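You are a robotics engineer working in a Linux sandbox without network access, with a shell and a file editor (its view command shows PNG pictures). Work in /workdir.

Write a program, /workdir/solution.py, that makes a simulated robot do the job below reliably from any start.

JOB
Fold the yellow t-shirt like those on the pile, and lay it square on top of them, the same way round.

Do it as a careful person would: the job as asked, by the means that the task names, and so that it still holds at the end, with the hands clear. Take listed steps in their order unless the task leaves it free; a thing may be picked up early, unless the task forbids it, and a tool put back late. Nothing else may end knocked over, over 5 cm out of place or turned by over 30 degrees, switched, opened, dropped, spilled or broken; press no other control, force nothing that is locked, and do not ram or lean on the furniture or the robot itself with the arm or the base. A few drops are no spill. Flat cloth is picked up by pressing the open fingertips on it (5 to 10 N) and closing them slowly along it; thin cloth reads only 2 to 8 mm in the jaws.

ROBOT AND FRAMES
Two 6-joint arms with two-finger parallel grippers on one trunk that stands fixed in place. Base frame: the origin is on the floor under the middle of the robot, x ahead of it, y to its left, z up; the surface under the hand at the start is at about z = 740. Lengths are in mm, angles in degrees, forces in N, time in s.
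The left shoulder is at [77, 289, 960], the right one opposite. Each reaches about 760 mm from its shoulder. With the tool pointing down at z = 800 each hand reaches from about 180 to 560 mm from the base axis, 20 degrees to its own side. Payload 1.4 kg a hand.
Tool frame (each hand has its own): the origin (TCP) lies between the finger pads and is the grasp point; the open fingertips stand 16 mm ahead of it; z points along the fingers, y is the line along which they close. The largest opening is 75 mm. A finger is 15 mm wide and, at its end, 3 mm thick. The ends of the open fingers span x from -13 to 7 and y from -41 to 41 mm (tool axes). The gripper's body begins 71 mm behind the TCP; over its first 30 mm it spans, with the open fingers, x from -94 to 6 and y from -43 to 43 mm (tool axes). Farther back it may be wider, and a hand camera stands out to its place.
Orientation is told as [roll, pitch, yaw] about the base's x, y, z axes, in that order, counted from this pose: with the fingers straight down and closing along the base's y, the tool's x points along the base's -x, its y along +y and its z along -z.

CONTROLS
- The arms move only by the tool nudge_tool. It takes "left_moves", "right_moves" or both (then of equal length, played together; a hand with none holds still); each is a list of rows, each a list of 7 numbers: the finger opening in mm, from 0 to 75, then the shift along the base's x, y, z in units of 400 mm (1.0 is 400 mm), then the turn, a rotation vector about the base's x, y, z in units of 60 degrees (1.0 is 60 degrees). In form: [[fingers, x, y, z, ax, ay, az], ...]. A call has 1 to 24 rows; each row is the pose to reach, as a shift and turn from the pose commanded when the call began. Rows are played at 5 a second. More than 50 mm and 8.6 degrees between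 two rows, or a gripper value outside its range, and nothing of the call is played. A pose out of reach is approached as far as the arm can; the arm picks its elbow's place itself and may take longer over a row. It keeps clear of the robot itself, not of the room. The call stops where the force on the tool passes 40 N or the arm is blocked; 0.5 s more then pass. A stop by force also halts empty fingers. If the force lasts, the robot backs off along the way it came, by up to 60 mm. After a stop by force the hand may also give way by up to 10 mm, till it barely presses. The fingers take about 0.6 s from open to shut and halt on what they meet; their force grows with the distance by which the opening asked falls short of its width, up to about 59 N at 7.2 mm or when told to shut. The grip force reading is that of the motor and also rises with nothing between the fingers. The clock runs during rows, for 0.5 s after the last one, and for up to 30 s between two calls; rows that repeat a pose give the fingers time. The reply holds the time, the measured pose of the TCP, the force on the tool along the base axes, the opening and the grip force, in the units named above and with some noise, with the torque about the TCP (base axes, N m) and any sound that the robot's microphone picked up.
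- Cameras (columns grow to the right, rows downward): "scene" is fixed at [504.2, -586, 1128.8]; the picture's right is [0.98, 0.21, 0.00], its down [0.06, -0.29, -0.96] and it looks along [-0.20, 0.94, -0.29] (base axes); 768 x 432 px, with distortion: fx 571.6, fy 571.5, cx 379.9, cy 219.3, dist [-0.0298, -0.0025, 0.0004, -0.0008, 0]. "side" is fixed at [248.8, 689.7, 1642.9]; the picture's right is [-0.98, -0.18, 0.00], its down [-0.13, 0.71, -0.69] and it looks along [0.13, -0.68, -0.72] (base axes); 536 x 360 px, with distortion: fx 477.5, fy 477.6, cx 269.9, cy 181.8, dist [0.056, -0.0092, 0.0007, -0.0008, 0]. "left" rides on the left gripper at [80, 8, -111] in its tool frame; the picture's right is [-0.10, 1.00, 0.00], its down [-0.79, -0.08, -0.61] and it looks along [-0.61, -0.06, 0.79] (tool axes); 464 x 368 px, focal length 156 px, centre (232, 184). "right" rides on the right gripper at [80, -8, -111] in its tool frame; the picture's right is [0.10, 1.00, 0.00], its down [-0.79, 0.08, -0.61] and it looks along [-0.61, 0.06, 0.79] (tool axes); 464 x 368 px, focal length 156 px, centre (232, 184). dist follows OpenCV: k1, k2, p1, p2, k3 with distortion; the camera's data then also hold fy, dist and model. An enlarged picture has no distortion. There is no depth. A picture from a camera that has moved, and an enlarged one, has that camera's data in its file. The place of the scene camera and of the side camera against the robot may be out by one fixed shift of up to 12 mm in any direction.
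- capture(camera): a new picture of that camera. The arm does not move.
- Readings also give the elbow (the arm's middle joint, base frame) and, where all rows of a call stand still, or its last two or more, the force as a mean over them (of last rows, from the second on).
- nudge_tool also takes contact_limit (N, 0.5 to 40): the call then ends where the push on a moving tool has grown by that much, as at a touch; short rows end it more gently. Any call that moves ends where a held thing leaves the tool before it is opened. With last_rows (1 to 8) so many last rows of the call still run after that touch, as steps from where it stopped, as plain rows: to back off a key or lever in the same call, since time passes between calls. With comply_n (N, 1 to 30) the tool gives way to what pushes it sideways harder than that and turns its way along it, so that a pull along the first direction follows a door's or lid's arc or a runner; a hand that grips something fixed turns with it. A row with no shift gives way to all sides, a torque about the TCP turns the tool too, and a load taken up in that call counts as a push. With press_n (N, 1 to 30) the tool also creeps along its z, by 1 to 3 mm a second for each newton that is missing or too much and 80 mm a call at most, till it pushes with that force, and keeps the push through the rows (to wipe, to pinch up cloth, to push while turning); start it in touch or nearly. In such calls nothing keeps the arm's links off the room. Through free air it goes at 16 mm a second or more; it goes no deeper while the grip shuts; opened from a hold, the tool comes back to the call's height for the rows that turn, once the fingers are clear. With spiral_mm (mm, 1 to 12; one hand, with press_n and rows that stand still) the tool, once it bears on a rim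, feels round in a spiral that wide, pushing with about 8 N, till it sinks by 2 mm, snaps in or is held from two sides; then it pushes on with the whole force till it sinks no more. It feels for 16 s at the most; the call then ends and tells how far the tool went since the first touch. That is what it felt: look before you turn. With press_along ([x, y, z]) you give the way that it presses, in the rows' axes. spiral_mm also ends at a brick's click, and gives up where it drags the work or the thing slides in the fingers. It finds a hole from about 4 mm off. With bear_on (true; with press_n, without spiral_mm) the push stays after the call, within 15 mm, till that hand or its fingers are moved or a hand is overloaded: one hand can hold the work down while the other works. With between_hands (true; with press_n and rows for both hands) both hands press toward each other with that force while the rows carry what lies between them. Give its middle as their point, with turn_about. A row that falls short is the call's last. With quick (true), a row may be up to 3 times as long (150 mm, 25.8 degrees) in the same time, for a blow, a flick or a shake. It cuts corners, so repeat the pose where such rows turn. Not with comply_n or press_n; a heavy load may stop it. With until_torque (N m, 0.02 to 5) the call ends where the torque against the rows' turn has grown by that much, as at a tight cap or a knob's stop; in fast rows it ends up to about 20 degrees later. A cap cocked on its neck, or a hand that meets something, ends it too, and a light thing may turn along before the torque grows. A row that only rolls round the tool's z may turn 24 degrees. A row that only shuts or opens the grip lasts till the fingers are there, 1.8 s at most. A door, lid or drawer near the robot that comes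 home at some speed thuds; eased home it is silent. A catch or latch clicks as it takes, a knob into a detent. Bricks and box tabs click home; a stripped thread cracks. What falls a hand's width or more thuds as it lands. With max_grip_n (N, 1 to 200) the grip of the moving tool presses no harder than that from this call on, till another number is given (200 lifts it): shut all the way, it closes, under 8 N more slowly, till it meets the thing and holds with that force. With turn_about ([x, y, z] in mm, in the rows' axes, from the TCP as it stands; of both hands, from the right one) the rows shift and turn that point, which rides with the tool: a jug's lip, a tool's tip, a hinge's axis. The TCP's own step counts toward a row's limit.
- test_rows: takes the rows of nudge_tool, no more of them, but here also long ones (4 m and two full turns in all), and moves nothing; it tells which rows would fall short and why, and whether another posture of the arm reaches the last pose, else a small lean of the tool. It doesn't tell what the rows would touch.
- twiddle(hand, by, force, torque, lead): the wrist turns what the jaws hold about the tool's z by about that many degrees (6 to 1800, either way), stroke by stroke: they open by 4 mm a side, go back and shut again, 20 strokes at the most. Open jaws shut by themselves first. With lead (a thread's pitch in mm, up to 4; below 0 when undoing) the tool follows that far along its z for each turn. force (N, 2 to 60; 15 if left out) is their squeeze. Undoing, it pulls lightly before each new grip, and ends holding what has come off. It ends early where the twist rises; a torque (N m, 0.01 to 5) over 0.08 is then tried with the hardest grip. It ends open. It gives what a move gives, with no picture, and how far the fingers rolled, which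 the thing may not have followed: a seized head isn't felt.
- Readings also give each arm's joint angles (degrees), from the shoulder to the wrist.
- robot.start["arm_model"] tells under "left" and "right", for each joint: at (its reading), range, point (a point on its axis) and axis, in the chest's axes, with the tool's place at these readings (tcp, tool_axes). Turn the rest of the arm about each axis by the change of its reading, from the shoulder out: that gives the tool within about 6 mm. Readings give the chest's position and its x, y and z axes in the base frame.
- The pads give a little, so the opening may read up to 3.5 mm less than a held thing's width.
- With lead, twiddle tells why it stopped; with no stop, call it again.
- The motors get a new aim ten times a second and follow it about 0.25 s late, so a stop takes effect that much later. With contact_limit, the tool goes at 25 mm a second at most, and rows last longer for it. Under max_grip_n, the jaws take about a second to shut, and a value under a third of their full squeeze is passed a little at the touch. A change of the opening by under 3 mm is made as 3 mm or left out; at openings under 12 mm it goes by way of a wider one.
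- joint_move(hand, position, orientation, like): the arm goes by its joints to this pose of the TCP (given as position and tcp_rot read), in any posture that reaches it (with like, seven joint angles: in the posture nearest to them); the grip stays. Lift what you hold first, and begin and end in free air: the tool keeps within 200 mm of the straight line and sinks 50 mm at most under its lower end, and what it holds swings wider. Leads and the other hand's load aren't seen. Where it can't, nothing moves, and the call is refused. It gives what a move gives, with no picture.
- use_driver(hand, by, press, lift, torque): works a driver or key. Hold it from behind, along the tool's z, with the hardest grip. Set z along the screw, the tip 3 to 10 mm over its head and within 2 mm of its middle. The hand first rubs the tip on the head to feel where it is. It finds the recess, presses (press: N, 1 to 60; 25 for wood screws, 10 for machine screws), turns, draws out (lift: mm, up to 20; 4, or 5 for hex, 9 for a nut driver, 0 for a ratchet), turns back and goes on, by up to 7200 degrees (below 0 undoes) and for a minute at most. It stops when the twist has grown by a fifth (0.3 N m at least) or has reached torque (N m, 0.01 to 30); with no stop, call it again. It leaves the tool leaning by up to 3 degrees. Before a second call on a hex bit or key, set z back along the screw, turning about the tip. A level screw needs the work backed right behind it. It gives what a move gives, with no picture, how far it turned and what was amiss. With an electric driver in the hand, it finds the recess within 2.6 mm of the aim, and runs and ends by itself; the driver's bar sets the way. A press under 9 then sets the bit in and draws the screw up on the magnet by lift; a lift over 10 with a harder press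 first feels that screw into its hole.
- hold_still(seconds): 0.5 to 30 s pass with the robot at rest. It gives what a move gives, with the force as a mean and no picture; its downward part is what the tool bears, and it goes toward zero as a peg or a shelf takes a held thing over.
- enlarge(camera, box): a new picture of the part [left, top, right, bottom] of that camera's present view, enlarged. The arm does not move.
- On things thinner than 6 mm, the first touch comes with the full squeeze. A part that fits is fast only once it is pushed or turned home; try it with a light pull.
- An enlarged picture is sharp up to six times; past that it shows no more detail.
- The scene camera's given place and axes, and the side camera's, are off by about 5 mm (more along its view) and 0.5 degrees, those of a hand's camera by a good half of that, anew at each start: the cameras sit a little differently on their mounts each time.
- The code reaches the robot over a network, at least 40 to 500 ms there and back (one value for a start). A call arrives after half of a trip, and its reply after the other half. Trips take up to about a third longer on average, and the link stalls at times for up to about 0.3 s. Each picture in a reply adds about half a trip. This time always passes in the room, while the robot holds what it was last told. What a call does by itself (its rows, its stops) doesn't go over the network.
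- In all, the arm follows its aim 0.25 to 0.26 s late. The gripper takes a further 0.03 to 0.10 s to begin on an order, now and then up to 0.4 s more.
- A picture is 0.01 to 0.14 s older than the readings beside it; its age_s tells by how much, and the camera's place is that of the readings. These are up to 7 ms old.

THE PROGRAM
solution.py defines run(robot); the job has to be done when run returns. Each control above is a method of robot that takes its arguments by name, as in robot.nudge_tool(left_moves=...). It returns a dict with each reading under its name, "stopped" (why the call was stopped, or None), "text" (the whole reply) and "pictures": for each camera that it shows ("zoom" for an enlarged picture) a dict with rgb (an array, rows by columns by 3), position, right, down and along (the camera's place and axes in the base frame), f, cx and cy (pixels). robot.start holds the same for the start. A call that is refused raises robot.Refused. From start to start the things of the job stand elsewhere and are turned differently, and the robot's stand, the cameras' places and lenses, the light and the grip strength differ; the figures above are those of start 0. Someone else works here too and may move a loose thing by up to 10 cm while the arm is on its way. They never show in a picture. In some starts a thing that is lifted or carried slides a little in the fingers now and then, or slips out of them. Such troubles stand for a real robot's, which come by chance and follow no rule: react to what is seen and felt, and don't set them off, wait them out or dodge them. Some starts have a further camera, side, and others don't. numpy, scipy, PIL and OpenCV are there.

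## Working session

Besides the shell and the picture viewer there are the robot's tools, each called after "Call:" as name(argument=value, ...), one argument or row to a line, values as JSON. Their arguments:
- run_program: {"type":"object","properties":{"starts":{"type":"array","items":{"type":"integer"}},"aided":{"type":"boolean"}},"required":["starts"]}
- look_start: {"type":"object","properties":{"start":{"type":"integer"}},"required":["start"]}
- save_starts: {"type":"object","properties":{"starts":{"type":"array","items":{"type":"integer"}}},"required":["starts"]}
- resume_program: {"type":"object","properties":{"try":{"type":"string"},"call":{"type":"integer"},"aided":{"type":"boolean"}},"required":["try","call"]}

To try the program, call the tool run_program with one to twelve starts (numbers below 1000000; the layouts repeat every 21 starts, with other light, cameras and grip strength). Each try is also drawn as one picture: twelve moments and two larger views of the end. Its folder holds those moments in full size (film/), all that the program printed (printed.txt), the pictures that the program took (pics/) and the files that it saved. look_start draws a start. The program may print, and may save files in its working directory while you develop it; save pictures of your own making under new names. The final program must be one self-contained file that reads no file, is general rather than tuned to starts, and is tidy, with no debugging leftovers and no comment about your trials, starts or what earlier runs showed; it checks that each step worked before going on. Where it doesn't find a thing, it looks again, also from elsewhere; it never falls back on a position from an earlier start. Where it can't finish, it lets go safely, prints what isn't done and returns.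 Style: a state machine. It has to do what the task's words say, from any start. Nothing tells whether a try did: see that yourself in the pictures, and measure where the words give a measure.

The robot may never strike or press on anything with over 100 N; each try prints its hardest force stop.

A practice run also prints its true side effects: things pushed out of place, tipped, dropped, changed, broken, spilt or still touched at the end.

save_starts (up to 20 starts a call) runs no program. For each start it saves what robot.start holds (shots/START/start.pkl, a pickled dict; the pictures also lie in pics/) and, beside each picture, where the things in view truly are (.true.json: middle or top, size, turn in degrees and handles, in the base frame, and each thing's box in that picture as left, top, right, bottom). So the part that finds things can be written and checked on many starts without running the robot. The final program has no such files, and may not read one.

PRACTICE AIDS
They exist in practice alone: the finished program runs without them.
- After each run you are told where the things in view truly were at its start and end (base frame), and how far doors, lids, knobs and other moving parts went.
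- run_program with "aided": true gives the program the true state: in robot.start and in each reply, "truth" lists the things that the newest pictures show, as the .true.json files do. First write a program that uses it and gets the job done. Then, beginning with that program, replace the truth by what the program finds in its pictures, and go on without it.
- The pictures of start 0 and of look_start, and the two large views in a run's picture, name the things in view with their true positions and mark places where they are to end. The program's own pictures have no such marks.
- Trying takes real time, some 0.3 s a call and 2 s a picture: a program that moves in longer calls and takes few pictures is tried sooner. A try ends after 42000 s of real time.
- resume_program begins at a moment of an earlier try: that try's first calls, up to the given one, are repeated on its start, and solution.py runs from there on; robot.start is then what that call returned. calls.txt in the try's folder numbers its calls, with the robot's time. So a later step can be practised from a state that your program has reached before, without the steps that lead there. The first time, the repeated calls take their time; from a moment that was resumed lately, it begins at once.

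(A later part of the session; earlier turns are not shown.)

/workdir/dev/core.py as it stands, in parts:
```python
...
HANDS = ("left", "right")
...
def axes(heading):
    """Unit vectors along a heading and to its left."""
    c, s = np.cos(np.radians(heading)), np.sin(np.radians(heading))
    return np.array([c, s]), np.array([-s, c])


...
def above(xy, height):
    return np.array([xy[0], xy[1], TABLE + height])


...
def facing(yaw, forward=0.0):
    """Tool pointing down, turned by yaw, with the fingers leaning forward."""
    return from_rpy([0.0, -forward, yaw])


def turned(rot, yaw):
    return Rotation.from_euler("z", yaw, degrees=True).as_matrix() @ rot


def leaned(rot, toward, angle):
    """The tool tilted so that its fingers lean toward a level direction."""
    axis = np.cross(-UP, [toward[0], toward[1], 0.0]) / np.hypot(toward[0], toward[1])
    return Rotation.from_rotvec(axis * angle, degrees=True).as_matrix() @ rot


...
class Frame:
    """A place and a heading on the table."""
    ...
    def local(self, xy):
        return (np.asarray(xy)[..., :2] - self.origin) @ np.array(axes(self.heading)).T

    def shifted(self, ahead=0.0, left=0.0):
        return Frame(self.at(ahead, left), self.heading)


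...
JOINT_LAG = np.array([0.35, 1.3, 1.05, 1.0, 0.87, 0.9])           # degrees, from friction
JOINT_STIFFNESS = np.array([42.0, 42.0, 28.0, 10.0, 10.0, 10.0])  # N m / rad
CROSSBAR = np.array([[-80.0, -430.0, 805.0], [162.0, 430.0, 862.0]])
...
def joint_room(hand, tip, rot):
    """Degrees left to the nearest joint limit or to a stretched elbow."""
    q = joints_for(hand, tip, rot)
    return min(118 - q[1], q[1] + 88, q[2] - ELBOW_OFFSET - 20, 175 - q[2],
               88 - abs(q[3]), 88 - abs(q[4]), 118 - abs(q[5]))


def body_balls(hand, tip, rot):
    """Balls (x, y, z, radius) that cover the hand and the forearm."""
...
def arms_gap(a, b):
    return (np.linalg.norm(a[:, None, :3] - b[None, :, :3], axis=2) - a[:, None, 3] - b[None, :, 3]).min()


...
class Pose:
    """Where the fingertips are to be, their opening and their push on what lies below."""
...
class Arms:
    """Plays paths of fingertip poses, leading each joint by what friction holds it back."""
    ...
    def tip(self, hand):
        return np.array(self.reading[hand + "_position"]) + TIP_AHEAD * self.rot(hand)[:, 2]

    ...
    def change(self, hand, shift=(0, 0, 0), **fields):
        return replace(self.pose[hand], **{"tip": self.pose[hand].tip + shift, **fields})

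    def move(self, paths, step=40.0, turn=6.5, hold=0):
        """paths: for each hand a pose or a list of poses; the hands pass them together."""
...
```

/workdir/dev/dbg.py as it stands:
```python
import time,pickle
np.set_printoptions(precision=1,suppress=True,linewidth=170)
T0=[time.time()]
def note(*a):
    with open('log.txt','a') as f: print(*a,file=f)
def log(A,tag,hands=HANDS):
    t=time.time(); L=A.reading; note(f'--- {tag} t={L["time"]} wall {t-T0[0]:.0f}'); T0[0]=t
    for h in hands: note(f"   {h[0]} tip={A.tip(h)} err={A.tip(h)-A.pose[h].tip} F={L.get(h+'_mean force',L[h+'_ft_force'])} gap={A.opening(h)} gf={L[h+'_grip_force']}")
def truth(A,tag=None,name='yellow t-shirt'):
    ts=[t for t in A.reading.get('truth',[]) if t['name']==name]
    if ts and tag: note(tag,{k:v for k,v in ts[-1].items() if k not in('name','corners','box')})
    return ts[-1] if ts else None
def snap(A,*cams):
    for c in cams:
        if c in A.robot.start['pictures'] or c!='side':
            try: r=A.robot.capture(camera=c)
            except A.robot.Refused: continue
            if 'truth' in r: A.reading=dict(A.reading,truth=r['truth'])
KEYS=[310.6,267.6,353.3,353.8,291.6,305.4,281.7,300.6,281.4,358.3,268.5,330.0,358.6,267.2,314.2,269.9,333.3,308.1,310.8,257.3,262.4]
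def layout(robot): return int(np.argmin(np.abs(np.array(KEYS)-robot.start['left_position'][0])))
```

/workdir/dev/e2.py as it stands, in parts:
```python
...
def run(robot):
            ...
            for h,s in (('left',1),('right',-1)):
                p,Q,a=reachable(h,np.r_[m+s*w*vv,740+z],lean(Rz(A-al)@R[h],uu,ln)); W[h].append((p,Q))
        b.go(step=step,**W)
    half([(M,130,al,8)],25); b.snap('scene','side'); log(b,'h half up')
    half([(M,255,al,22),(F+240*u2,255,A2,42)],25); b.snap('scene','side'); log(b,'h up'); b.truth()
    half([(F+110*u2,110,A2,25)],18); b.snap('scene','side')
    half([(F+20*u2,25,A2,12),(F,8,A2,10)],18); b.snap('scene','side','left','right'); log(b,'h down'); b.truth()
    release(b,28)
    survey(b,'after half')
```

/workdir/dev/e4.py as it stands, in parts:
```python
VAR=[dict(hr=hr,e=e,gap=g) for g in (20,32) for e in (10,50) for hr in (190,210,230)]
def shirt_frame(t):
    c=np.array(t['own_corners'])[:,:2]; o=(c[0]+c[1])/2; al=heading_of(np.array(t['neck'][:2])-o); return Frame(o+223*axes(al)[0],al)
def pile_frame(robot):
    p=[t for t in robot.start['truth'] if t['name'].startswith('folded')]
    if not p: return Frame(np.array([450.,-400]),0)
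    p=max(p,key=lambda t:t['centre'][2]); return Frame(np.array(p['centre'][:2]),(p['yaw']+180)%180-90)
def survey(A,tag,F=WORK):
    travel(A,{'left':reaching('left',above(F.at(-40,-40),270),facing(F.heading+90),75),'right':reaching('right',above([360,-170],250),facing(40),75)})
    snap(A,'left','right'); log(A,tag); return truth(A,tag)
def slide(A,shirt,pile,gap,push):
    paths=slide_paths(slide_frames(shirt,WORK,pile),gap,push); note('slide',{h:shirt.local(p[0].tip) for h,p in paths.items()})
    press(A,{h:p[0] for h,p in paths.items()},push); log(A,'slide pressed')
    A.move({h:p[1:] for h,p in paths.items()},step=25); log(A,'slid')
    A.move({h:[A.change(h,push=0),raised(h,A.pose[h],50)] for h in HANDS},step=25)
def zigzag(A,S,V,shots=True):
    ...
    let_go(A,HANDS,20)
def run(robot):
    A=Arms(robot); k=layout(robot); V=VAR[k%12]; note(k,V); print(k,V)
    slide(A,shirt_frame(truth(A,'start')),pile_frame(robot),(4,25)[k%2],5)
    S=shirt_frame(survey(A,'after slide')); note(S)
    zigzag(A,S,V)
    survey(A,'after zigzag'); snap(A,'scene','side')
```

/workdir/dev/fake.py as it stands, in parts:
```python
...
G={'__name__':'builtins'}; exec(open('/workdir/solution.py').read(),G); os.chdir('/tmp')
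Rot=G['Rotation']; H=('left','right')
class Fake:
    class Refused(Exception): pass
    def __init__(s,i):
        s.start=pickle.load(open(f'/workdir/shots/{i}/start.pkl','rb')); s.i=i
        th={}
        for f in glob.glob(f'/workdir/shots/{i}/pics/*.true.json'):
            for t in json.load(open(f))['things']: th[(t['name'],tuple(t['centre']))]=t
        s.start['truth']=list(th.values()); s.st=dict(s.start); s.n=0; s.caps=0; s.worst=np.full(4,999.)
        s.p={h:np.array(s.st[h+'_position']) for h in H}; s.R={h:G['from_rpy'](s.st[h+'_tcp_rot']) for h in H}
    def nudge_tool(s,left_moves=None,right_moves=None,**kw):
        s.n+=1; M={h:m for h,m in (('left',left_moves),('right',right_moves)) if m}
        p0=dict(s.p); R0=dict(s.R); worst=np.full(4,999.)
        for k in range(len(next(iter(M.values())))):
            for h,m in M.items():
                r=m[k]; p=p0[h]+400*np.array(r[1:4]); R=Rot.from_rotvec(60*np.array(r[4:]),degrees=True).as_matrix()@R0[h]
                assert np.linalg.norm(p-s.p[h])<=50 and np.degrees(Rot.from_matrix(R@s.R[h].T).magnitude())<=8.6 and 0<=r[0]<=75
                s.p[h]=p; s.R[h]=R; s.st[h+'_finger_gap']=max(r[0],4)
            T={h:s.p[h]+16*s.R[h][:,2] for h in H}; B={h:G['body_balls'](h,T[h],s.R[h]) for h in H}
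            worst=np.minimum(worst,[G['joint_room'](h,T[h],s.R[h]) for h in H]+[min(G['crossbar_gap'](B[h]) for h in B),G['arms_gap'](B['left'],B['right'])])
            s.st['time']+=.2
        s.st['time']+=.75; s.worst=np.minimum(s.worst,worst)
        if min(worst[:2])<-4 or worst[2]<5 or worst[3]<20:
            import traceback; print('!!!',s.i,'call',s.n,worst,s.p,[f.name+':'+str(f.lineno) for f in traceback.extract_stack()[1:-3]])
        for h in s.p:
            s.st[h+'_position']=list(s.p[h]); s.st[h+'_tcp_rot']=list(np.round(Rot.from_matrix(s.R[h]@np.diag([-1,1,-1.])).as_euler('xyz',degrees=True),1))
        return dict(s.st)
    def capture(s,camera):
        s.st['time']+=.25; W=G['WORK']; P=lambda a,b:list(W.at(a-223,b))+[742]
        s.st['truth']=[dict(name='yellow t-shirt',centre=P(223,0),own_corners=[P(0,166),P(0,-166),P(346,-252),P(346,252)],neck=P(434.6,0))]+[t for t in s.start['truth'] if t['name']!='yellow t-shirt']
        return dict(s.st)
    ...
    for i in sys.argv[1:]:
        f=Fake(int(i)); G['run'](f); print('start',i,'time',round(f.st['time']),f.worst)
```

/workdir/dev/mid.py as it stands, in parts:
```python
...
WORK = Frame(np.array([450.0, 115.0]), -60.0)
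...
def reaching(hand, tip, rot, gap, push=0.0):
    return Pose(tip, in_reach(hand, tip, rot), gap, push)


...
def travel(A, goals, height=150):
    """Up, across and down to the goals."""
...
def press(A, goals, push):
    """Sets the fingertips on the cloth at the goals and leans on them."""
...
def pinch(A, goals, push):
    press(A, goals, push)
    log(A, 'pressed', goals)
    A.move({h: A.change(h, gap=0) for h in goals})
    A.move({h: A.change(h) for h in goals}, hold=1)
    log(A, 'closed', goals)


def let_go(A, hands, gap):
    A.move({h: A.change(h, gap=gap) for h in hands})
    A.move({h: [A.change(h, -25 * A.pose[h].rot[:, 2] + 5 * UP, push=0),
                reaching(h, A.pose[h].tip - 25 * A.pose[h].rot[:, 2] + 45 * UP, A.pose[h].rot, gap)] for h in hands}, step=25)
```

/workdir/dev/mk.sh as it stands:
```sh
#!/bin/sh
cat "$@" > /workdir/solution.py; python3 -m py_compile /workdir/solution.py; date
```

View /workdir/dev/t.png

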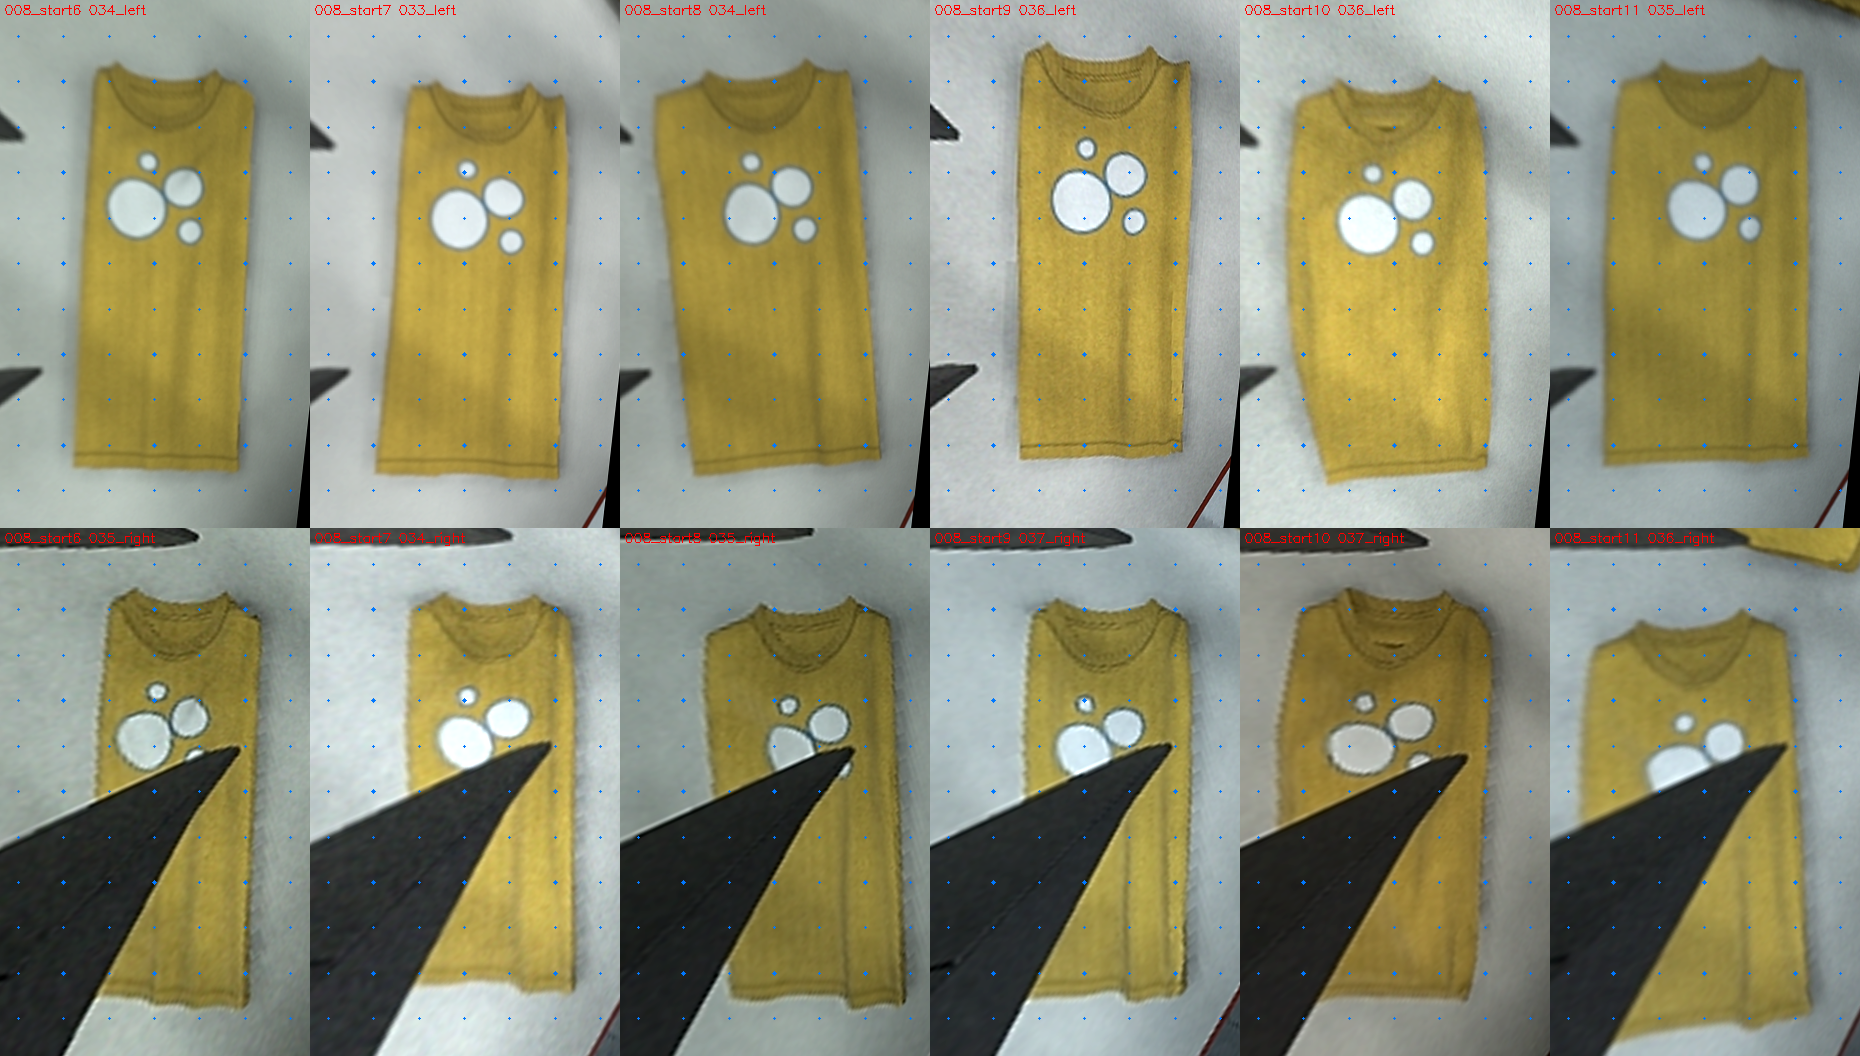

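```bash
cd /workdir; sed -i 's/JOINT_STIFFNESS = np.array(\[42.0, 42.0, 28.0, 10.0, 10.0, 10.0\])/JOINT_STIFFNESS = np.array([80.0, 80.0, 60.0, 12.0, 12.0, 12.0])/' dev/core.py
python3 - <<'E'
src=open('/workdir/dev/e4.py').read()
base=src[src.index('def shirt_frame'):src.index('def run(')]
open('/workdir/dev/ex.py','w').write(base)
E
cat > dev/e5.py <<'E'
VAR={5:('A',75,'fold',10),7:('A',75,'fold',50),12:('B',80,'fold',10),13:('A',68,'fold',50),17:('B',80,'fold',50),
     0:('A',75,'pleat',0),1:('A',82,'pleat',0),3:('A',75,'corner',45),4:('B',80,'corner',10),
     8:('A',75,'side',45),9:('A',82,'sidelow',45),14:('A',75,'sidelow',10)}
LAID=Frame(np.array([345.,85]),-20)
def halve(A,M,kind,b):
    if kind=='A': R={'left':facing(M.heading+90,-12),'right':facing(M.heading+90,34)}
    else: R={h:facing(M.heading) for h in HANDS}; R['right']=leaned(R['right'],axes(M.heading)[1],8)
    side={'left':1,'right':-1}
    pinch(A,{h:Pose(above(M.at(0,side[h]*b),4),R[h],44) for h in HANDS},7); snap(A,'left','right')
    w=np.linalg.norm(A.tip('left')-A.tip('right'))/2+(4 if kind=='A' else 8)
    def way(path,step):
        A.move({h:[reaching(h,above(f.at(0,side[h]*w),z),leaned(turned(R[h],f.heading-M.heading),axes(f.heading)[0],ln),0) for f,z,ln in path] for h in HANDS},step=step)
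    A.move({h:A.change(h,push=0) for h in HANDS})
    top=LAID.shifted(235)
    way([(M,40,0),(M,130,5),(M,240,20)],25); log(A,'half up'); snap(A,'scene','side')
    way([(Frame(M.origin+(top.origin-M.origin)*s,M.heading+(top.heading-M.heading)*s),245,20+15*s) for s in (.33,.66,1)],20); log(A,'half top'); snap(A,'scene','side')
    way([(LAID.shifted(200),205,30),(LAID.shifted(110),110,25)],18); snap(A,'scene','side')
    way([(LAID.shifted(30),35,25),(LAID,14,25)],15); log(A,'half down')
    let_go(A,HANDS,26)
def carry(A,B,P,kind,ln):
    spot,turn,hang={'fold':((0,0),0,229),'pleat':((18,0),0,211),'corner':((3,-92),40,290),'side':((114,-95),90,189),'sidelow':((114,-95),90,189)}[kind]
    g=Frame(B.at(*spot),B.heading+turn); q=Frame(P.at(spot[0]-114.5,spot[1]),P.heading+turn); d=axes(g.heading)[0]
    def rot(f,ln):
        if kind=='pleat': return facing(f.heading,ln)
        return leaned(facing(f.heading+(90 if kind=='fold' else -90)),axes(f.heading)[0],ln)
    h='right'
    if ln<30:
        pinch(A,{h:Pose(above(g.at(0 if kind=='pleat' else 10,0),6),rot(g,ln),56)},7)
    else:
        R=rot(g,ln); s,c=np.sin(np.radians(ln)),np.cos(np.radians(ln))
        at=lambda ahead,gap,push:Pose(above(g.at(ahead+gap/2*c,0),2+gap/2*s),R,gap,push)
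        press(A,{h:at(-18,50,0)},3); log(A,'scoop set',[h]); snap(A,'right')
        A.move({h:at(14,50,3)},step=10); snap(A,'right')
        A.move({h:[at(14,30,3),at(14,15,3),replace(at(14,10,3),gap=0)]}); A.move({h:A.change(h)},hold=1); log(A,'scooped',[h])
    snap(A,'right')
    def way(path,step): A.move({h:[reaching(h,above(f.origin,z),rot(f,l),0) for f,z,l in path]},step=step)
    mix=lambda a,b,s:Frame(a.origin+(b.origin-a.origin)*s,a.heading+(b.heading-a.heading)*s)
    if kind=='sidelow':
        e=q.shifted(200)
        way([(g,40,ln),(g.shifted(-10),120,40)]+[(mix(g.shifted(-10),e,s),125,40) for s in (.33,.66,1)],20); log(A,'c near',[h]); snap(A,'scene','side','left')
        way([(q.shifted(120),115,45)],18); snap(A,'scene','side','left')
    else:
        up=hang+70; a=g.shifted(50); e=q.shifted(hang-5)
        way([(g.shifted(15),40,min(ln,30)),(a,up,20)],25); log(A,'c up',[h]); snap(A,'scene','side','left')
        way([(mix(a,e,s),up,20) for s in (.25,.5,.75,1)],25); log(A,'c over',[h]); snap(A,'scene','side','left')
        way([(q.shifted(hang-20),42+hang-10,25),(q.shifted(hang/2),42+hang/2,35)],18); snap(A,'scene','side','left')
    way([(q.shifted(45),42+45,45),(q.shifted(12),42+16,50)],15); log(A,'c down',[h]); snap(A,'scene','side','left','right')
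    let_go(A,[h],34)
def run(robot):
    A=Arms(robot); k=layout(robot); V=VAR[k]; note(k,V); print(k,V); P=pile_frame(robot)
    slide(A,shirt_frame(truth(A,'start')),P,4,5)
    S=shirt_frame(survey(A,'after slide'))
    zigzag(A,S,dict(hr=208,e=25,gap=36,push=7),False)
    t=survey(A,'after zigzag'); nk=WORK.local(t['neck']); hem=WORK.local(t['own_corners'][1])
    halve(A,WORK.shifted((nk[0]+hem[0])/2,nk[1]),V[0],V[1])
    t=survey(A,'after half',Frame(LAID.at(150,-10),-60)); snap(A,'scene','side')
    A.move({'left':reaching('left',above([400,200],200),facing(-60,15),75)})
    carry(A,LAID.shifted(-8),P,V[2],V[3])
    travel(A,{'right':reaching('right',above(P.at(0,0),270),facing(P.heading),75)}); snap(A,'scene','side','right'); log(A,'end')
E
dev/mk.sh dev/core.py dev/dbg.py dev/mid.py dev/ex.py dev/e5.py; rm -f /tmp/log.txt; python3 dev/fake.py 5 7 12 13 17 0 1 3 4 8 9 14 | cut -c1-230
```

```text
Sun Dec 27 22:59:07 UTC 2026
5 ('A', 75, 'fold', 10)
!!! 5 call 21 [-6.  65.1 62.8 22.8] {'left': array([443.2, 173.8, 729.9]), 'right': array([369.2,  72.8, 759.3])} ['run:451', 'halve:405', 'pinch:355', 'press:348']
!!! 5 call 22 [-6.  61.8 57.  12.9] {'left': array([447.2, 176.6, 685.7]), 'right': array([355.4,  55.5, 716.4])} ['run:451', 'halve:405', 'pinch:355', 'press:350']
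!!! 5 call 23 [-6.  64.7 57.  29. ] {'left': array([447.2, 176.6, 685.7]), 'right': array([355.4,  55.5, 716.4])} ['run:451', 'halve:405', 'pinch:357']
!!! 5 call 24 [-6.  64.7 57.  29. ] {'left': array([447.2, 176.6, 685.7]), 'right': array([355.4,  55.5, 716.4])} ['run:451', 'halve:405', 'pinch:358']
!!! 5 call 25 [-6.  62.7 64.  13.6] {'left': array([448.3, 171.3, 707.2]), 'right': array([379.1,  83.6, 749.6])} ['run:451', 'halve:409']
!!! 5 call 26 [-6.  18.8 61.5 28.7] {'left': array([ 509.2,  166.7, 1009.7]), 'right': array([370.5,  80.9, 987.8])} ['run:451', 'halve:411', 'way:408']
!!! 5 call 34 [ 27.2   6.2 124.3 -22.4] {'left': array([398. , 203.6, 958.4]), 'right': array([346.6,  90.5, 800.1])} ['run:454', 'carry:424', 'pinch:355', 'press:347', 'travel:342']
!!! 5 call 35 [ 27.2  12.7 111.6 -14.9] {'left': array([398. , 203.6, 958.4]), 'right': array([340.9,  81.3, 763.2])} ['run:454', 'carry:424', 'pinch:355', 'press:348']
!!! 5 call 36 [ 27.2   9.2 108.  -10. ] {'left': array([398. , 203.6, 958.4]), 'right': array([334.2,  75.8, 722.2])} ['run:454', 'carry:424', 'pinch:355', 'press:350']
!!! 5 call 39 [ 27.2   9.7 111.  -19.5] {'left': array([398. , 203.6, 958.4]), 'right': array([ 373.3,   64.6, 1067.9])} ['run:454', 'carry:440', 'way:432']
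start 5 time 114 [ -6.    4.   24.  -22.4]
7 ('A', 75, 'fold', 50)
!!! 7 call 21 [-6.  65.1 62.8 22.8] {'left': array([443.2, 173.8, 729.9]), 'right': array([369.2,  72.8, 759.3])} ['run:451', 'halve:405', 'pinch:355', 'press:348']
!!! 7 call 22 [-6.  61.8 57.  12.9] {'left': array([447.2, 176.6, 685.7]), 'right': array([355.4,  55.5, 716.4])} ['run:451', 'halve:405', 'pinch:355', 'press:350']
!!! 7 call 23 [-6.  64.7 57.  29. ] {'left': array([447.2, 176.6, 685.7]), 'right': array([355.4,  55.5, 716.4])} ['run:451', 'halve:405', 'pinch:357']
!!! 7 call 24 [-6.  64.7 57.  29. ] {'left': array([447.2, 176.6, 685.7]), 'right': array([355.4,  55.5, 716.4])} ['run:451', 'halve:405', 'pinch:358']
!!! 7 call 25 [-6.  62.7 64.  13.6] {'left': array([448.3, 171.3, 707.2]), 'right': array([379.1,  83.6, 749.6])} ['run:451', 'halve:409']
!!! 7 call 26 [-6.  18.8 61.5 28.7] {'left': array([ 509.2,  166.7, 1009.7]), 'right': array([370.5,  80.9, 987.8])} ['run:451', 'halve:411', 'way:408']
!!! 7 call 40 [27.2  9.7 48.   0.7] {'left': array([398. , 203.6, 958.4]), 'right': array([ 374.7,   64.5, 1064.1])} ['run:454', 'carry:440', 'way:432']
start 7 time 118 [-6.   4.  18.9  0.7]
12 ('B', 80, 'fold', 10)
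!!! 12 call 29 [ 39.9  48.2 -10.7 104.8] {'left': array([371.5, 176.2, 772.8]), 'right': array([301.1, -10. , 757.4])} ['run:451', 'halve:414', 'way:408']
!!! 12 call 30 [ 39.9  48.2 -10.7 105.4] {'left': array([371.5, 176.2, 772.8]), 'right': array([301.1, -10. , 757.4])} ['run:451', 'halve:415', 'let_go:363']
!!! 12 call 31 [ 38.9  46.7 -16.3 102.4] {'left': array([366.3, 178. , 847. ]), 'right': array([297.8,   1.1, 848.4])} ['run:451', 'halve:415', 'let_go:364']
!!! 12 call 34 [ 27.2   6.2 124.3 -22.4] {'left': array([398. , 203.6, 958.4]), 'right': array([346.6,  90.5, 800.1])} ['run:454', 'carry:424', 'pinch:355', 'press:347', 'travel:342']
!!! 12 call 35 [ 27.2  12.7 111.6 -14.9] {'left': array([398. , 203.6, 958.4]), 'right': array([340.9,  81.3, 763.2])} ['run:454', 'carry:424', 'pinch:355', 'press:348']
!!! 12 call 36 [ 27.2   9.2 108.  -10. ] {'left': array([398. , 203.6, 958.4]), 'right': array([334.2,  75.8, 722.2])} ['run:454', 'carry:424', 'pinch:355', 'press:350']
!!! 12 call 39 [ 27.2   9.7 111.  -19.5] {'left': array([398. , 203.6, 958.4]), 'right': array([ 373.3,   64.6, 1067.9])} ['run:454', 'carry:440', 'way:432']
start 12 time 116 [  4.1   2.3 -16.3 -22.4]
13 ('A', 68, 'fold', 50)
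!!! 13 call 20 [ 4.1  6.2 69.4 17.1] {'left': array([512.8, 157.2, 797.6]), 'right': array([375.8,  77.2, 787.8])} ['run:451', 'halve:405', 'pinch:355', 'press:347', 'travel:342']
!!! 13 call 21 [-6.  62.9 68.9 13.9] {'left': array([442.6, 170.7, 730.2]), 'right': array([375.2,  76.4, 759.1])} ['run:451', 'halve:405', 'pinch:355', 'press:348']
!!! 13 call 22 [-6.  59.6 62.8  5.1] {'left': array([446.4, 172.1, 686. ]), 'right': array([361.1,  58.9, 715.5])} ['run:451', 'halve:405', 'pinch:355', 'press:350']
!!! 13 call 23 [-6.  62.6 62.8 19.2] {'left': array([446.4, 172.1, 686. ]), 'right': array([361.1,  58.9, 715.5])} ['run:451', 'halve:405', 'pinch:357']
!!! 13 call 24 [-6.  62.6 62.8 19.2] {'left': array([446.4, 172.1, 686. ]), 'right': array([361.1,  58.9, 715.5])} ['run:451', 'halve:405', 'pinch:358']
!!! 13 call 25 [-6.  60.6 70.   5.1] {'left': array([447.5, 166.7, 707.5]), 'right': array([385.2,  86.9, 749.5])} ['run:451', 'halve:409']
!!! 13 call 26 [-6.  16.4 65.8 19.9] {'left': array([ 504.9,  164.1, 1009.6]), 'right': array([374.9,  83.4, 987.7])} ['run:451', 'halve:411', 'way:408']
!!! 13 call 40 [27.2  9.7 48.   0.7] {'left': array([398. , 203.6, 958.4]), 'right': array([ 374.7,   64.5, 1064.1])} ['run:454', 'carry:440', 'way:432']
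!!! 13 call 43 [ 27.2  -7.8   2.5 449.6] {'left': array([398. , 203.6, 958.4]), 'right': array([ 273.6, -406. ,  804.1])} ['run:454', 'carry:443', 'way:432']
!!! 13 call 44 [ 27.2  -7.8   2.5 450.1] {'left': array([398. , 203.6, 958.4]), 'right': array([ 273.6, -406. ,  804.1])} ['run:454', 'carry:444', 'let_go:363']
!!! 13 call 45 [ 27.2  -9.7   8.3 433.1] {'left': array([398. , 203.6, 958.4]), 'right': array([ 269.1, -397.9,  878.3])} ['run:454', 'carry:444', 'let_go:364']
start 13 time 120 [-6.  -9.7  2.5  0.7]
17 ('B', 80, 'fold', 50)
!!! 17 call 29 [ 39.9  48.2 -10.7 104.8] {'left': array([371.5, 176.2, 772.8]), 'right': array([301.1, -10. , 757.4])} ['run:451', 'halve:414', 'way:408']
!!! 17 call 30 [ 39.9  48.2 -10.7 105.4] {'left': array([371.5, 176.2, 772.8]), 'right': array([301.1, -10. , 757.4])} ['run:451', 'halve:415', 'let_go:363']
!!! 17 call 31 [ 38.9  46.7 -16.3 102.4] {'left': array([366.3, 178. , 847. ]), 'right': array([297.8,   1.1, 848.4])} ['run:451', 'halve:415', 'let_go:364']
!!! 17 call 40 [27.2  9.7 48.   0.7] {'left': array([398. , 203.6, 958.4]), 'right': array([ 374.7,   64.5, 1064.1])} ['run:454', 'carry:440', 'way:432']
start 17 time 121 [  4.1   2.8 -16.3   0.7]
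0 ('A', 75, 'pleat', 0)
!!! 0 call 21 [-6.  65.1 62.8 22.8] {'left': array([443.2, 173.8, 729.9]), 'right': array([369.2,  72.8, 759.3])} ['run:451', 'halve:405', 'pinch:355', 'press:348']
!!! 0 call 22 [-6.  61.8 57.  12.9] {'left': array([447.2, 176.6, 685.7]), 'right': array([355.4,  55.5, 716.4])} ['run:451', 'halve:405', 'pinch:355', 'press:350']
!!! 0 call 23 [-6.  64.7 57.  29. ] {'left': array([447.2, 176.6, 685.7]), 'right': array([355.4,  55.5, 716.4])} ['run:451', 'halve:405', 'pinch:357']
!!! 0 call 24 [-6.  64.7 57.  29. ] {'left': array([447.2, 176.6, 685.7]), 'right': array([355.4,  55.5, 716.4])} ['run:451', 'halve:405', 'pinch:358']
!!! 0 call 25 [-6.  62.7 64.  13.6] {'left': array([448.3, 171.3, 707.2]), 'right': array([379.1,  83.6, 749.6])} ['run:451', 'halve:409']
!!! 0 call 26 [-6.  18.8 61.5 28.7] {'left': array([ 509.2,  166.7, 1009.7]), 'right': array([370.5,  80.9, 987.8])} ['run:451', 'halve:411', 'way:408']
!!! 0 call 39 [27.2 10.7 94.6  9.8] {'left': array([398. , 203.6, 958.4]), 'right': array([ 390.9,   61.2, 1050.2])} ['run:454', 'carry:440', 'way:432']
start 0 time 114 [-6.   4.  24.   9.8]
1 ('A', 82, 'pleat', 0)
!!! 1 call 21 [-6.  66.8 56.8 32.4] {'left': array([443.8, 177.8, 729.6]), 'right': array([363.2,  69.2, 759.5])} ['run:451', 'halve:405', 'pinch:355', 'press:348']
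!!! 1 call 22 [-6.  63.9 51.1 21.2] {'left': array([447.9, 180.4, 685.5]), 'right': array([349.6,  52.2, 717.3])} ['run:451', 'halve:405', 'pinch:355', 'press:350']
!!! 1 call 23 [-6.  66.8 51.1 38.5] {'left': array([447.9, 180.4, 685.5]), 'right': array([349.6,  52.2, 717.3])} ['run:451', 'halve:405', 'pinch:357']
!!! 1 call 24 [-6.  66.8 51.1 38.5] {'left': array([447.9, 180.4, 685.5]), 'right': array([349.6,  52.2, 717.3])} ['run:451', 'halve:405', 'pinch:358']
!!! 1 call 25 [-6.  64.8 66.3 22.3] {'left': array([449. , 175.2, 707. ]), 'right': array([373.1,  80.2, 749.8])} ['run:451', 'halve:409']
!!! 1 call 26 [-6.  20.9 57.7 33.9] {'left': array([ 512.9,  169.2, 1009.6]), 'right': array([366.5,  78.6, 987.9])} ['run:451', 'halve:411', 'way:408']
!!! 1 call 39 [27.2 10.7 94.6  9.8] {'left': array([398. , 203.6, 958.4]), 'right': array([ 390.9,   61.2, 1050.2])} ['run:454', 'carry:440', 'way:432']
start 1 time 116 [-6.   4.  24.   9.8]
3 ('A', 75, 'corner', 45)
!!! 3 call 21 [-6.  65.1 62.8 22.8] {'left': array([443.2, 173.8, 729.9]), 'right': array([369.2,  72.8, 759.3])} ['run:451', 'halve:405', 'pinch:355', 'press:348']
!!! 3 call 22 [-6.  61.8 57.  12.9] {'left': array([447.2, 176.6, 685.7]), 'right': array([355.4,  55.5, 716.4])} ['run:451', 'halve:405', 'pinch:355', 'press:350']
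!!! 3 call 23 [-6.  64.7 57.  29. ] {'left': array([447.2, 176.6, 685.7]), 'right': array([355.4,  55.5, 716.4])} ['run:451', 'halve:405', 'pinch:357']
!!! 3 call 24 [-6.  64.7 57.  29. ] {'left': array([447.2, 176.6, 685.7]), 'right': array([355.4,  55.5, 716.4])} ['run:451', 'halve:405', 'pinch:358']
!!! 3 call 25 [-6.  62.7 64.  13.6] {'left': array([448.3, 171.3, 707.2]), 'right': array([379.1,  83.6, 749.6])} ['run:451', 'halve:409']
!!! 3 call 26 [-6.  18.8 61.5 28.7] {'left': array([ 509.2,  166.7, 1009.7]), 'right': array([370.5,  80.9, 987.8])} ['run:451', 'halve:411', 'way:408']
!!! 3 call 35 [ 27.2  -0.5   0.7 219.5] {'left': array([398. , 203.6, 958.4]), 'right': array([293.8, -10.9, 778.3])} ['run:454', 'carry:428', 'press:348']
!!! 3 call 36 [ 27.2  -0.6   3.5 208.5] {'left': array([398. , 203.6, 958.4]), 'right': array([295.4,  -4.8, 755.3])} ['run:454', 'carry:428', 'press:350']
!!! 3 call 40 [27.2 -4.6 29.3 90.7] {'left': array([398. , 203.6, 958.4]), 'right': array([ 350.9,   16. , 1109.7])} ['run:454', 'carry:440', 'way:432']
start 3 time 118 [-6.  -4.6  0.7 12.9]
4 ('B', 80, 'corner', 10)
!!! 4 call 29 [ 39.9  48.2 -10.7 104.8] {'left': array([371.5, 176.2, 772.8]), 'right': array([301.1, -10. , 757.4])} ['run:451', 'halve:414', 'way:408']
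!!! 4 call 30 [ 39.9  48.2 -10.7 105.4] {'left': array([371.5, 176.2, 772.8]), 'right': array([301.1, -10. , 757.4])} ['run:451', 'halve:415', 'let_go:363']
!!! 4 call 31 [ 38.9  46.7 -16.3 102.4] {'left': array([366.3, 178. , 847. ]), 'right': array([297.8,   1.1, 848.4])} ['run:451', 'halve:415', 'let_go:364']
!!! 4 call 39 [27.2 -4.6 80.  90.5] {'left': array([398. , 203.6, 958.4]), 'right': array([ 354.6,   12.5, 1109.3])} ['run:454', 'carry:440', 'way:432']
start 4 time 116 [  4.1  -4.6 -16.3  49.1]
8 ('A', 75, 'side', 45)
!!! 8 call 21 [-6.  65.1 62.8 22.8] {'left': array([443.2, 173.8, 729.9]), 'right': array([369.2,  72.8, 759.3])} ['run:451', 'halve:405', 'pinch:355', 'press:348']
!!! 8 call 22 [-6.  61.8 57.  12.9] {'left': array([447.2, 176.6, 685.7]), 'right': array([355.4,  55.5, 716.4])} ['run:451', 'halve:405', 'pinch:355', 'press:350']
!!! 8 call 23 [-6.  64.7 57.  29. ] {'left': array([447.2, 176.6, 685.7]), 'right': array([355.4,  55.5, 716.4])} ['run:451', 'halve:405', 'pinch:357']
!!! 8 call 24 [-6.  64.7 57.  29. ] {'left': array([447.2, 176.6, 685.7]), 'right': array([355.4,  55.5, 716.4])} ['run:451', 'halve:405', 'pinch:358']
!!! 8 call 25 [-6.  62.7 64.  13.6] {'left': array([448.3, 171.3, 707.2]), 'right': array([379.1,  83.6, 749.6])} ['run:451', 'halve:409']
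!!! 8 call 26 [-6.  18.8 61.5 28.7] {'left': array([ 509.2,  166.7, 1009.7]), 'right': array([370.5,  80.9, 987.8])} ['run:451', 'halve:411', 'way:408']
start 8 time 114 [-6.  -1.4 24.  12.9]
9 ('A', 82, 'sidelow', 45)
!!! 9 call 21 [-6.  66.8 56.8 32.4] {'left': array([443.8, 177.8, 729.6]), 'right': array([363.2,  69.2, 759.5])} ['run:451', 'halve:405', 'pinch:355', 'press:348']
!!! 9 call 22 [-6.  63.9 51.1 21.2] {'left': array([447.9, 180.4, 685.5]), 'right': array([349.6,  52.2, 717.3])} ['run:451', 'halve:405', 'pinch:355', 'press:350']
!!! 9 call 23 [-6.  66.8 51.1 38.5] {'left': array([447.9, 180.4, 685.5]), 'right': array([349.6,  52.2, 717.3])} ['run:451', 'halve:405', 'pinch:357']
!!! 9 call 24 [-6.  66.8 51.1 38.5] {'left': array([447.9, 180.4, 685.5]), 'right': array([349.6,  52.2, 717.3])} ['run:451', 'halve:405', 'pinch:358']
!!! 9 call 25 [-6.  64.8 66.3 22.3] {'left': array([449. , 175.2, 707. ]), 'right': array([373.1,  80.2, 749.8])} ['run:451', 'halve:409']
!!! 9 call 26 [-6.  20.9 57.7 33.9] {'left': array([ 512.9,  169.2, 1009.6]), 'right': array([366.5,  78.6, 987.9])} ['run:451', 'halve:411', 'way:408']
start 9 time 111 [-6.  -1.2 24.  21.2]
14 ('A', 75, 'sidelow', 10)
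!!! 14 call 21 [-6.  65.1 62.8 22.8] {'left': array([443.2, 173.8, 729.9]), 'right': array([369.2,  72.8, 759.3])} ['run:451', 'halve:405', 'pinch:355', 'press:348']
!!! 14 call 22 [-6.  61.8 57.  12.9] {'left': array([447.2, 176.6, 685.7]), 'right': array([355.4,  55.5, 716.4])} ['run:451', 'halve:405', 'pinch:355', 'press:350']
!!! 14 call 23 [-6.  64.7 57.  29. ] {'left': array([447.2, 176.6, 685.7]), 'right': array([355.4,  55.5, 716.4])} ['run:451', 'halve:405', 'pinch:357']
!!! 14 call 24 [-6.  64.7 57.  29. ] {'left': array([447.2, 176.6, 685.7]), 'right': array([355.4,  55.5, 716.4])} ['run:451', 'halve:405', 'pinch:358']
!!! 14 call 25 [-6.  62.7 64.  13.6] {'left': array([448.3, 171.3, 707.2]), 'right': array([379.1,  83.6, 749.6])} ['run:451', 'halve:409']
!!! 14 call 26 [-6.  18.8 61.5 28.7] {'left': array([ 509.2,  166.7, 1009.7]), 'right': array([370.5,  80.9, 987.8])} ['run:451', 'halve:411', 'way:408']
!!! 14 call 43 [ 27.2  -4.5 181.2 556.6] {'left': array([398. , 203.6, 958.4]), 'right': array([ 453.5, -510.4,  880.3])} ['run:454', 'carry:444', 'let_go:364']
start 14 time 109 [-6.  -4.5 24.  12.9]
```

```bash
cd /workdir; python3 - <<'E'
s=open('dev/fake.py').read()
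s=s.replace("""import traceback; print('!!!',s.i,'call',s.n,worst,s.p,[f.name+':'+str(f.lineno) for f in traceback.extract_stack()[1:-3]])""","""import traceback; k=' '.join(f.name+':'+str(f.lineno) for f in traceback.extract_stack()[2:-3][:2])
            if k not in SEEN: SEEN.add(k); print('!!!',s.i,worst.round(),*[s.p[h].round() for h in H],k)""").replace("class Fake:","SEEN=set()\nclass Fake:")
s=s.replace("f=Fake(int(i)); G['run'](f); print('start',i,'time',round(f.st['time']),f.worst)","G['print']=lambda *a:0; f=Fake(int(i)); G['run'](f); print(i,round(f.st['time']),f.worst.round(),end='; ')")
open('dev/fake.py','w').write(s)
E
cat > /tmp/q.py <<'E'
exec(open('/workdir/dev/core.py').read()); exec(open('/workdir/dev/mid.py').read())
import itertools
for W in (WORK,Frame(np.array([435.,120]),-66)):
  for b in (75,):
    res=[]
    for yl,fl,yr,fr in itertools.product((-30,-15,0,15,30),(-8,0,8),(-30,-15,0,15,30),(0,10,20,30,40)):
        P={'left':(above(W.at(-6,b),0),facing(W.heading+90+yl,fl)),'right':(above(W.at(-6,-b),0),facing(W.heading+90+yr,fr))}
        room=min(joint_room(h,*P[h]) for h in P); B=[body_balls(h,*P[h]) for h in P]
        if room>=4: res.append((round(arms_gap(*B)),yl,fl,yr,fr,round(room)))
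    for lim in (0,15,30): print(W,lim,sorted([r for r in res if max(abs(r[1]),abs(r[3]))<=lim],reverse=True)[:3],sorted([r for r in res if max(abs(r[1]),abs(r[3]))<=lim and r[4]<=20],reverse=True)[:2])
E
python3 /tmp/q.py
```

```text
Frame(origin=array([450., 115.]), heading=-60.0) 0 [(33, 0, 0, 0, 40, 19), (16, 0, 8, 0, 40, 34), (13, 0, 0, 0, 30, 19)] [(-2, 0, 0, 0, 20, 19), (-10, 0, 0, 0, 10, 19)]
Frame(origin=array([450., 115.]), heading=-60.0) 15 [(55, 15, -8, -15, 40, 12), (52, 15, -8, 0, 40, 12), (45, 15, -8, 15, 40, 12)] [(17, 15, -8, -15, 20, 12), (12, 15, -8, 0, 20, 12)]
Frame(origin=array([450., 115.]), heading=-60.0) 30 [(65, 30, -8, -15, 40, 24), (63, 30, -8, -30, 40, 24), (58, 30, -8, 0, 40, 24)] [(25, 30, -8, -15, 20, 24), (23, 30, -8, -30, 20, 24)]
Frame(origin=array([435., 120.]), heading=-66) 0 [(33, 0, 0, 0, 40, 24), (16, 0, 8, 0, 40, 38), (13, 0, 0, 0, 30, 24)] [(-2, 0, 0, 0, 20, 24), (-10, 0, 0, 0, 10, 24)]
Frame(origin=array([435., 120.]), heading=-66) 15 [(55, 15, -8, -15, 40, 15), (52, 15, -8, 0, 40, 15), (45, 15, -8, 15, 40, 15)] [(17, 15, -8, -15, 20, 15), (12, 15, -8, 0, 20, 15)]
Frame(origin=array([435., 120.]), heading=-66) 30 [(65, 30, -8, -15, 40, 26), (63, 30, -8, -30, 40, 26), (58, 30, -8, 0, 40, 26)] [(25, 30, -8, -15, 20, 26), (23, 30, -8, -30, 20, 26)]
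```

```bash
cd /workdir; python3 - <<'E'
s=open('dev/e5.py').read()
s=s.replace("facing(M.heading+90,-12),'right':facing(M.heading+90,34)","facing(M.heading+100,-4),'right':facing(M.heading+88,38)")
s=s.replace("[345.,85]),-20","[365.,75]),-20").replace("above([400,200],200),facing(-60,15)","above([370,340],200),facing(-55,15)")
s=s.replace("way([(LAID.shifted(30),35,25),(LAID,14,25)],15)","way([(LAID.shifted(30),35,20),(LAID,14,20 if kind=='A' else 12)],15)")
s=s.replace("13:('A',68,'fold',50)","11:('A',75,'fold',50)").replace("1:('A',82,'pleat',0)","1:('B',80,'pleat',0)").replace("14:('A',75,'sidelow',10)","14:('B',80,'sidelow',10)")
s=s.replace("'corner':((3,-92),40,290)","'corner':((3,-92),47,290)")
open('dev/e5.py','w').write(s)
E
dev/mk.sh dev/core.py dev/dbg.py dev/mid.py dev/ex.py dev/e5.py; python3 dev/fake.py 5 7 12 11 17 0 1 3 4 8 9 14 | cut -c1-230
```

```text
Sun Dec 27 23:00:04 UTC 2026Traceback (most recent call last):
  File "/workdir/dev/fake.py", line 41, in <module>
    G['print']=lambda *a:0; f=Fake(int(i)); G['run'](f); print(i,round(f.st['time']),f.worst.round(),end='; ')
                                            ~~~~~~~~^^^
  File "<string>", line 446, in run
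  File "<string>", line 265, in note
TypeError: <lambda>() got an unexpected keyword argument 'file'
```

```bash
cd /workdir; sed -i "s/G\['print'\]=lambda \*a:0/G['print']=lambda *a,**k:(print(*a,**k) if k else 0)/" dev/fake.py; python3 dev/fake.py 5 7 12 11 17 0 1 3 4 8 9 14 | cut -c1-330
```

```text
5 114 [ 4.  4. 24. 29.]; 7 118 [ 4.  4. 20. 29.]; 12 116 [ 4.  2. 24. 49.]; 11 118 [ 4.  4. 24. 29.]; 17 121 [ 4.  3. 24. 49.]; 0 114 [ 4.  4. 24. 29.]; 1 117 [ 4.  4. 24. 49.]; 3 118 [ 4.  4. 15. 29.]; 4 116 [ 4.  3. 24. 49.]; 8 114 [ 4. -1. 24. 29.]; 9 111 [ 4. -1. 24. 41.]; !!! 14 [ 24.  -5. 181. 686.] [364. 343. 957.] [ 454.
14 111 [ 4. -5. 24. 49.]; 
```

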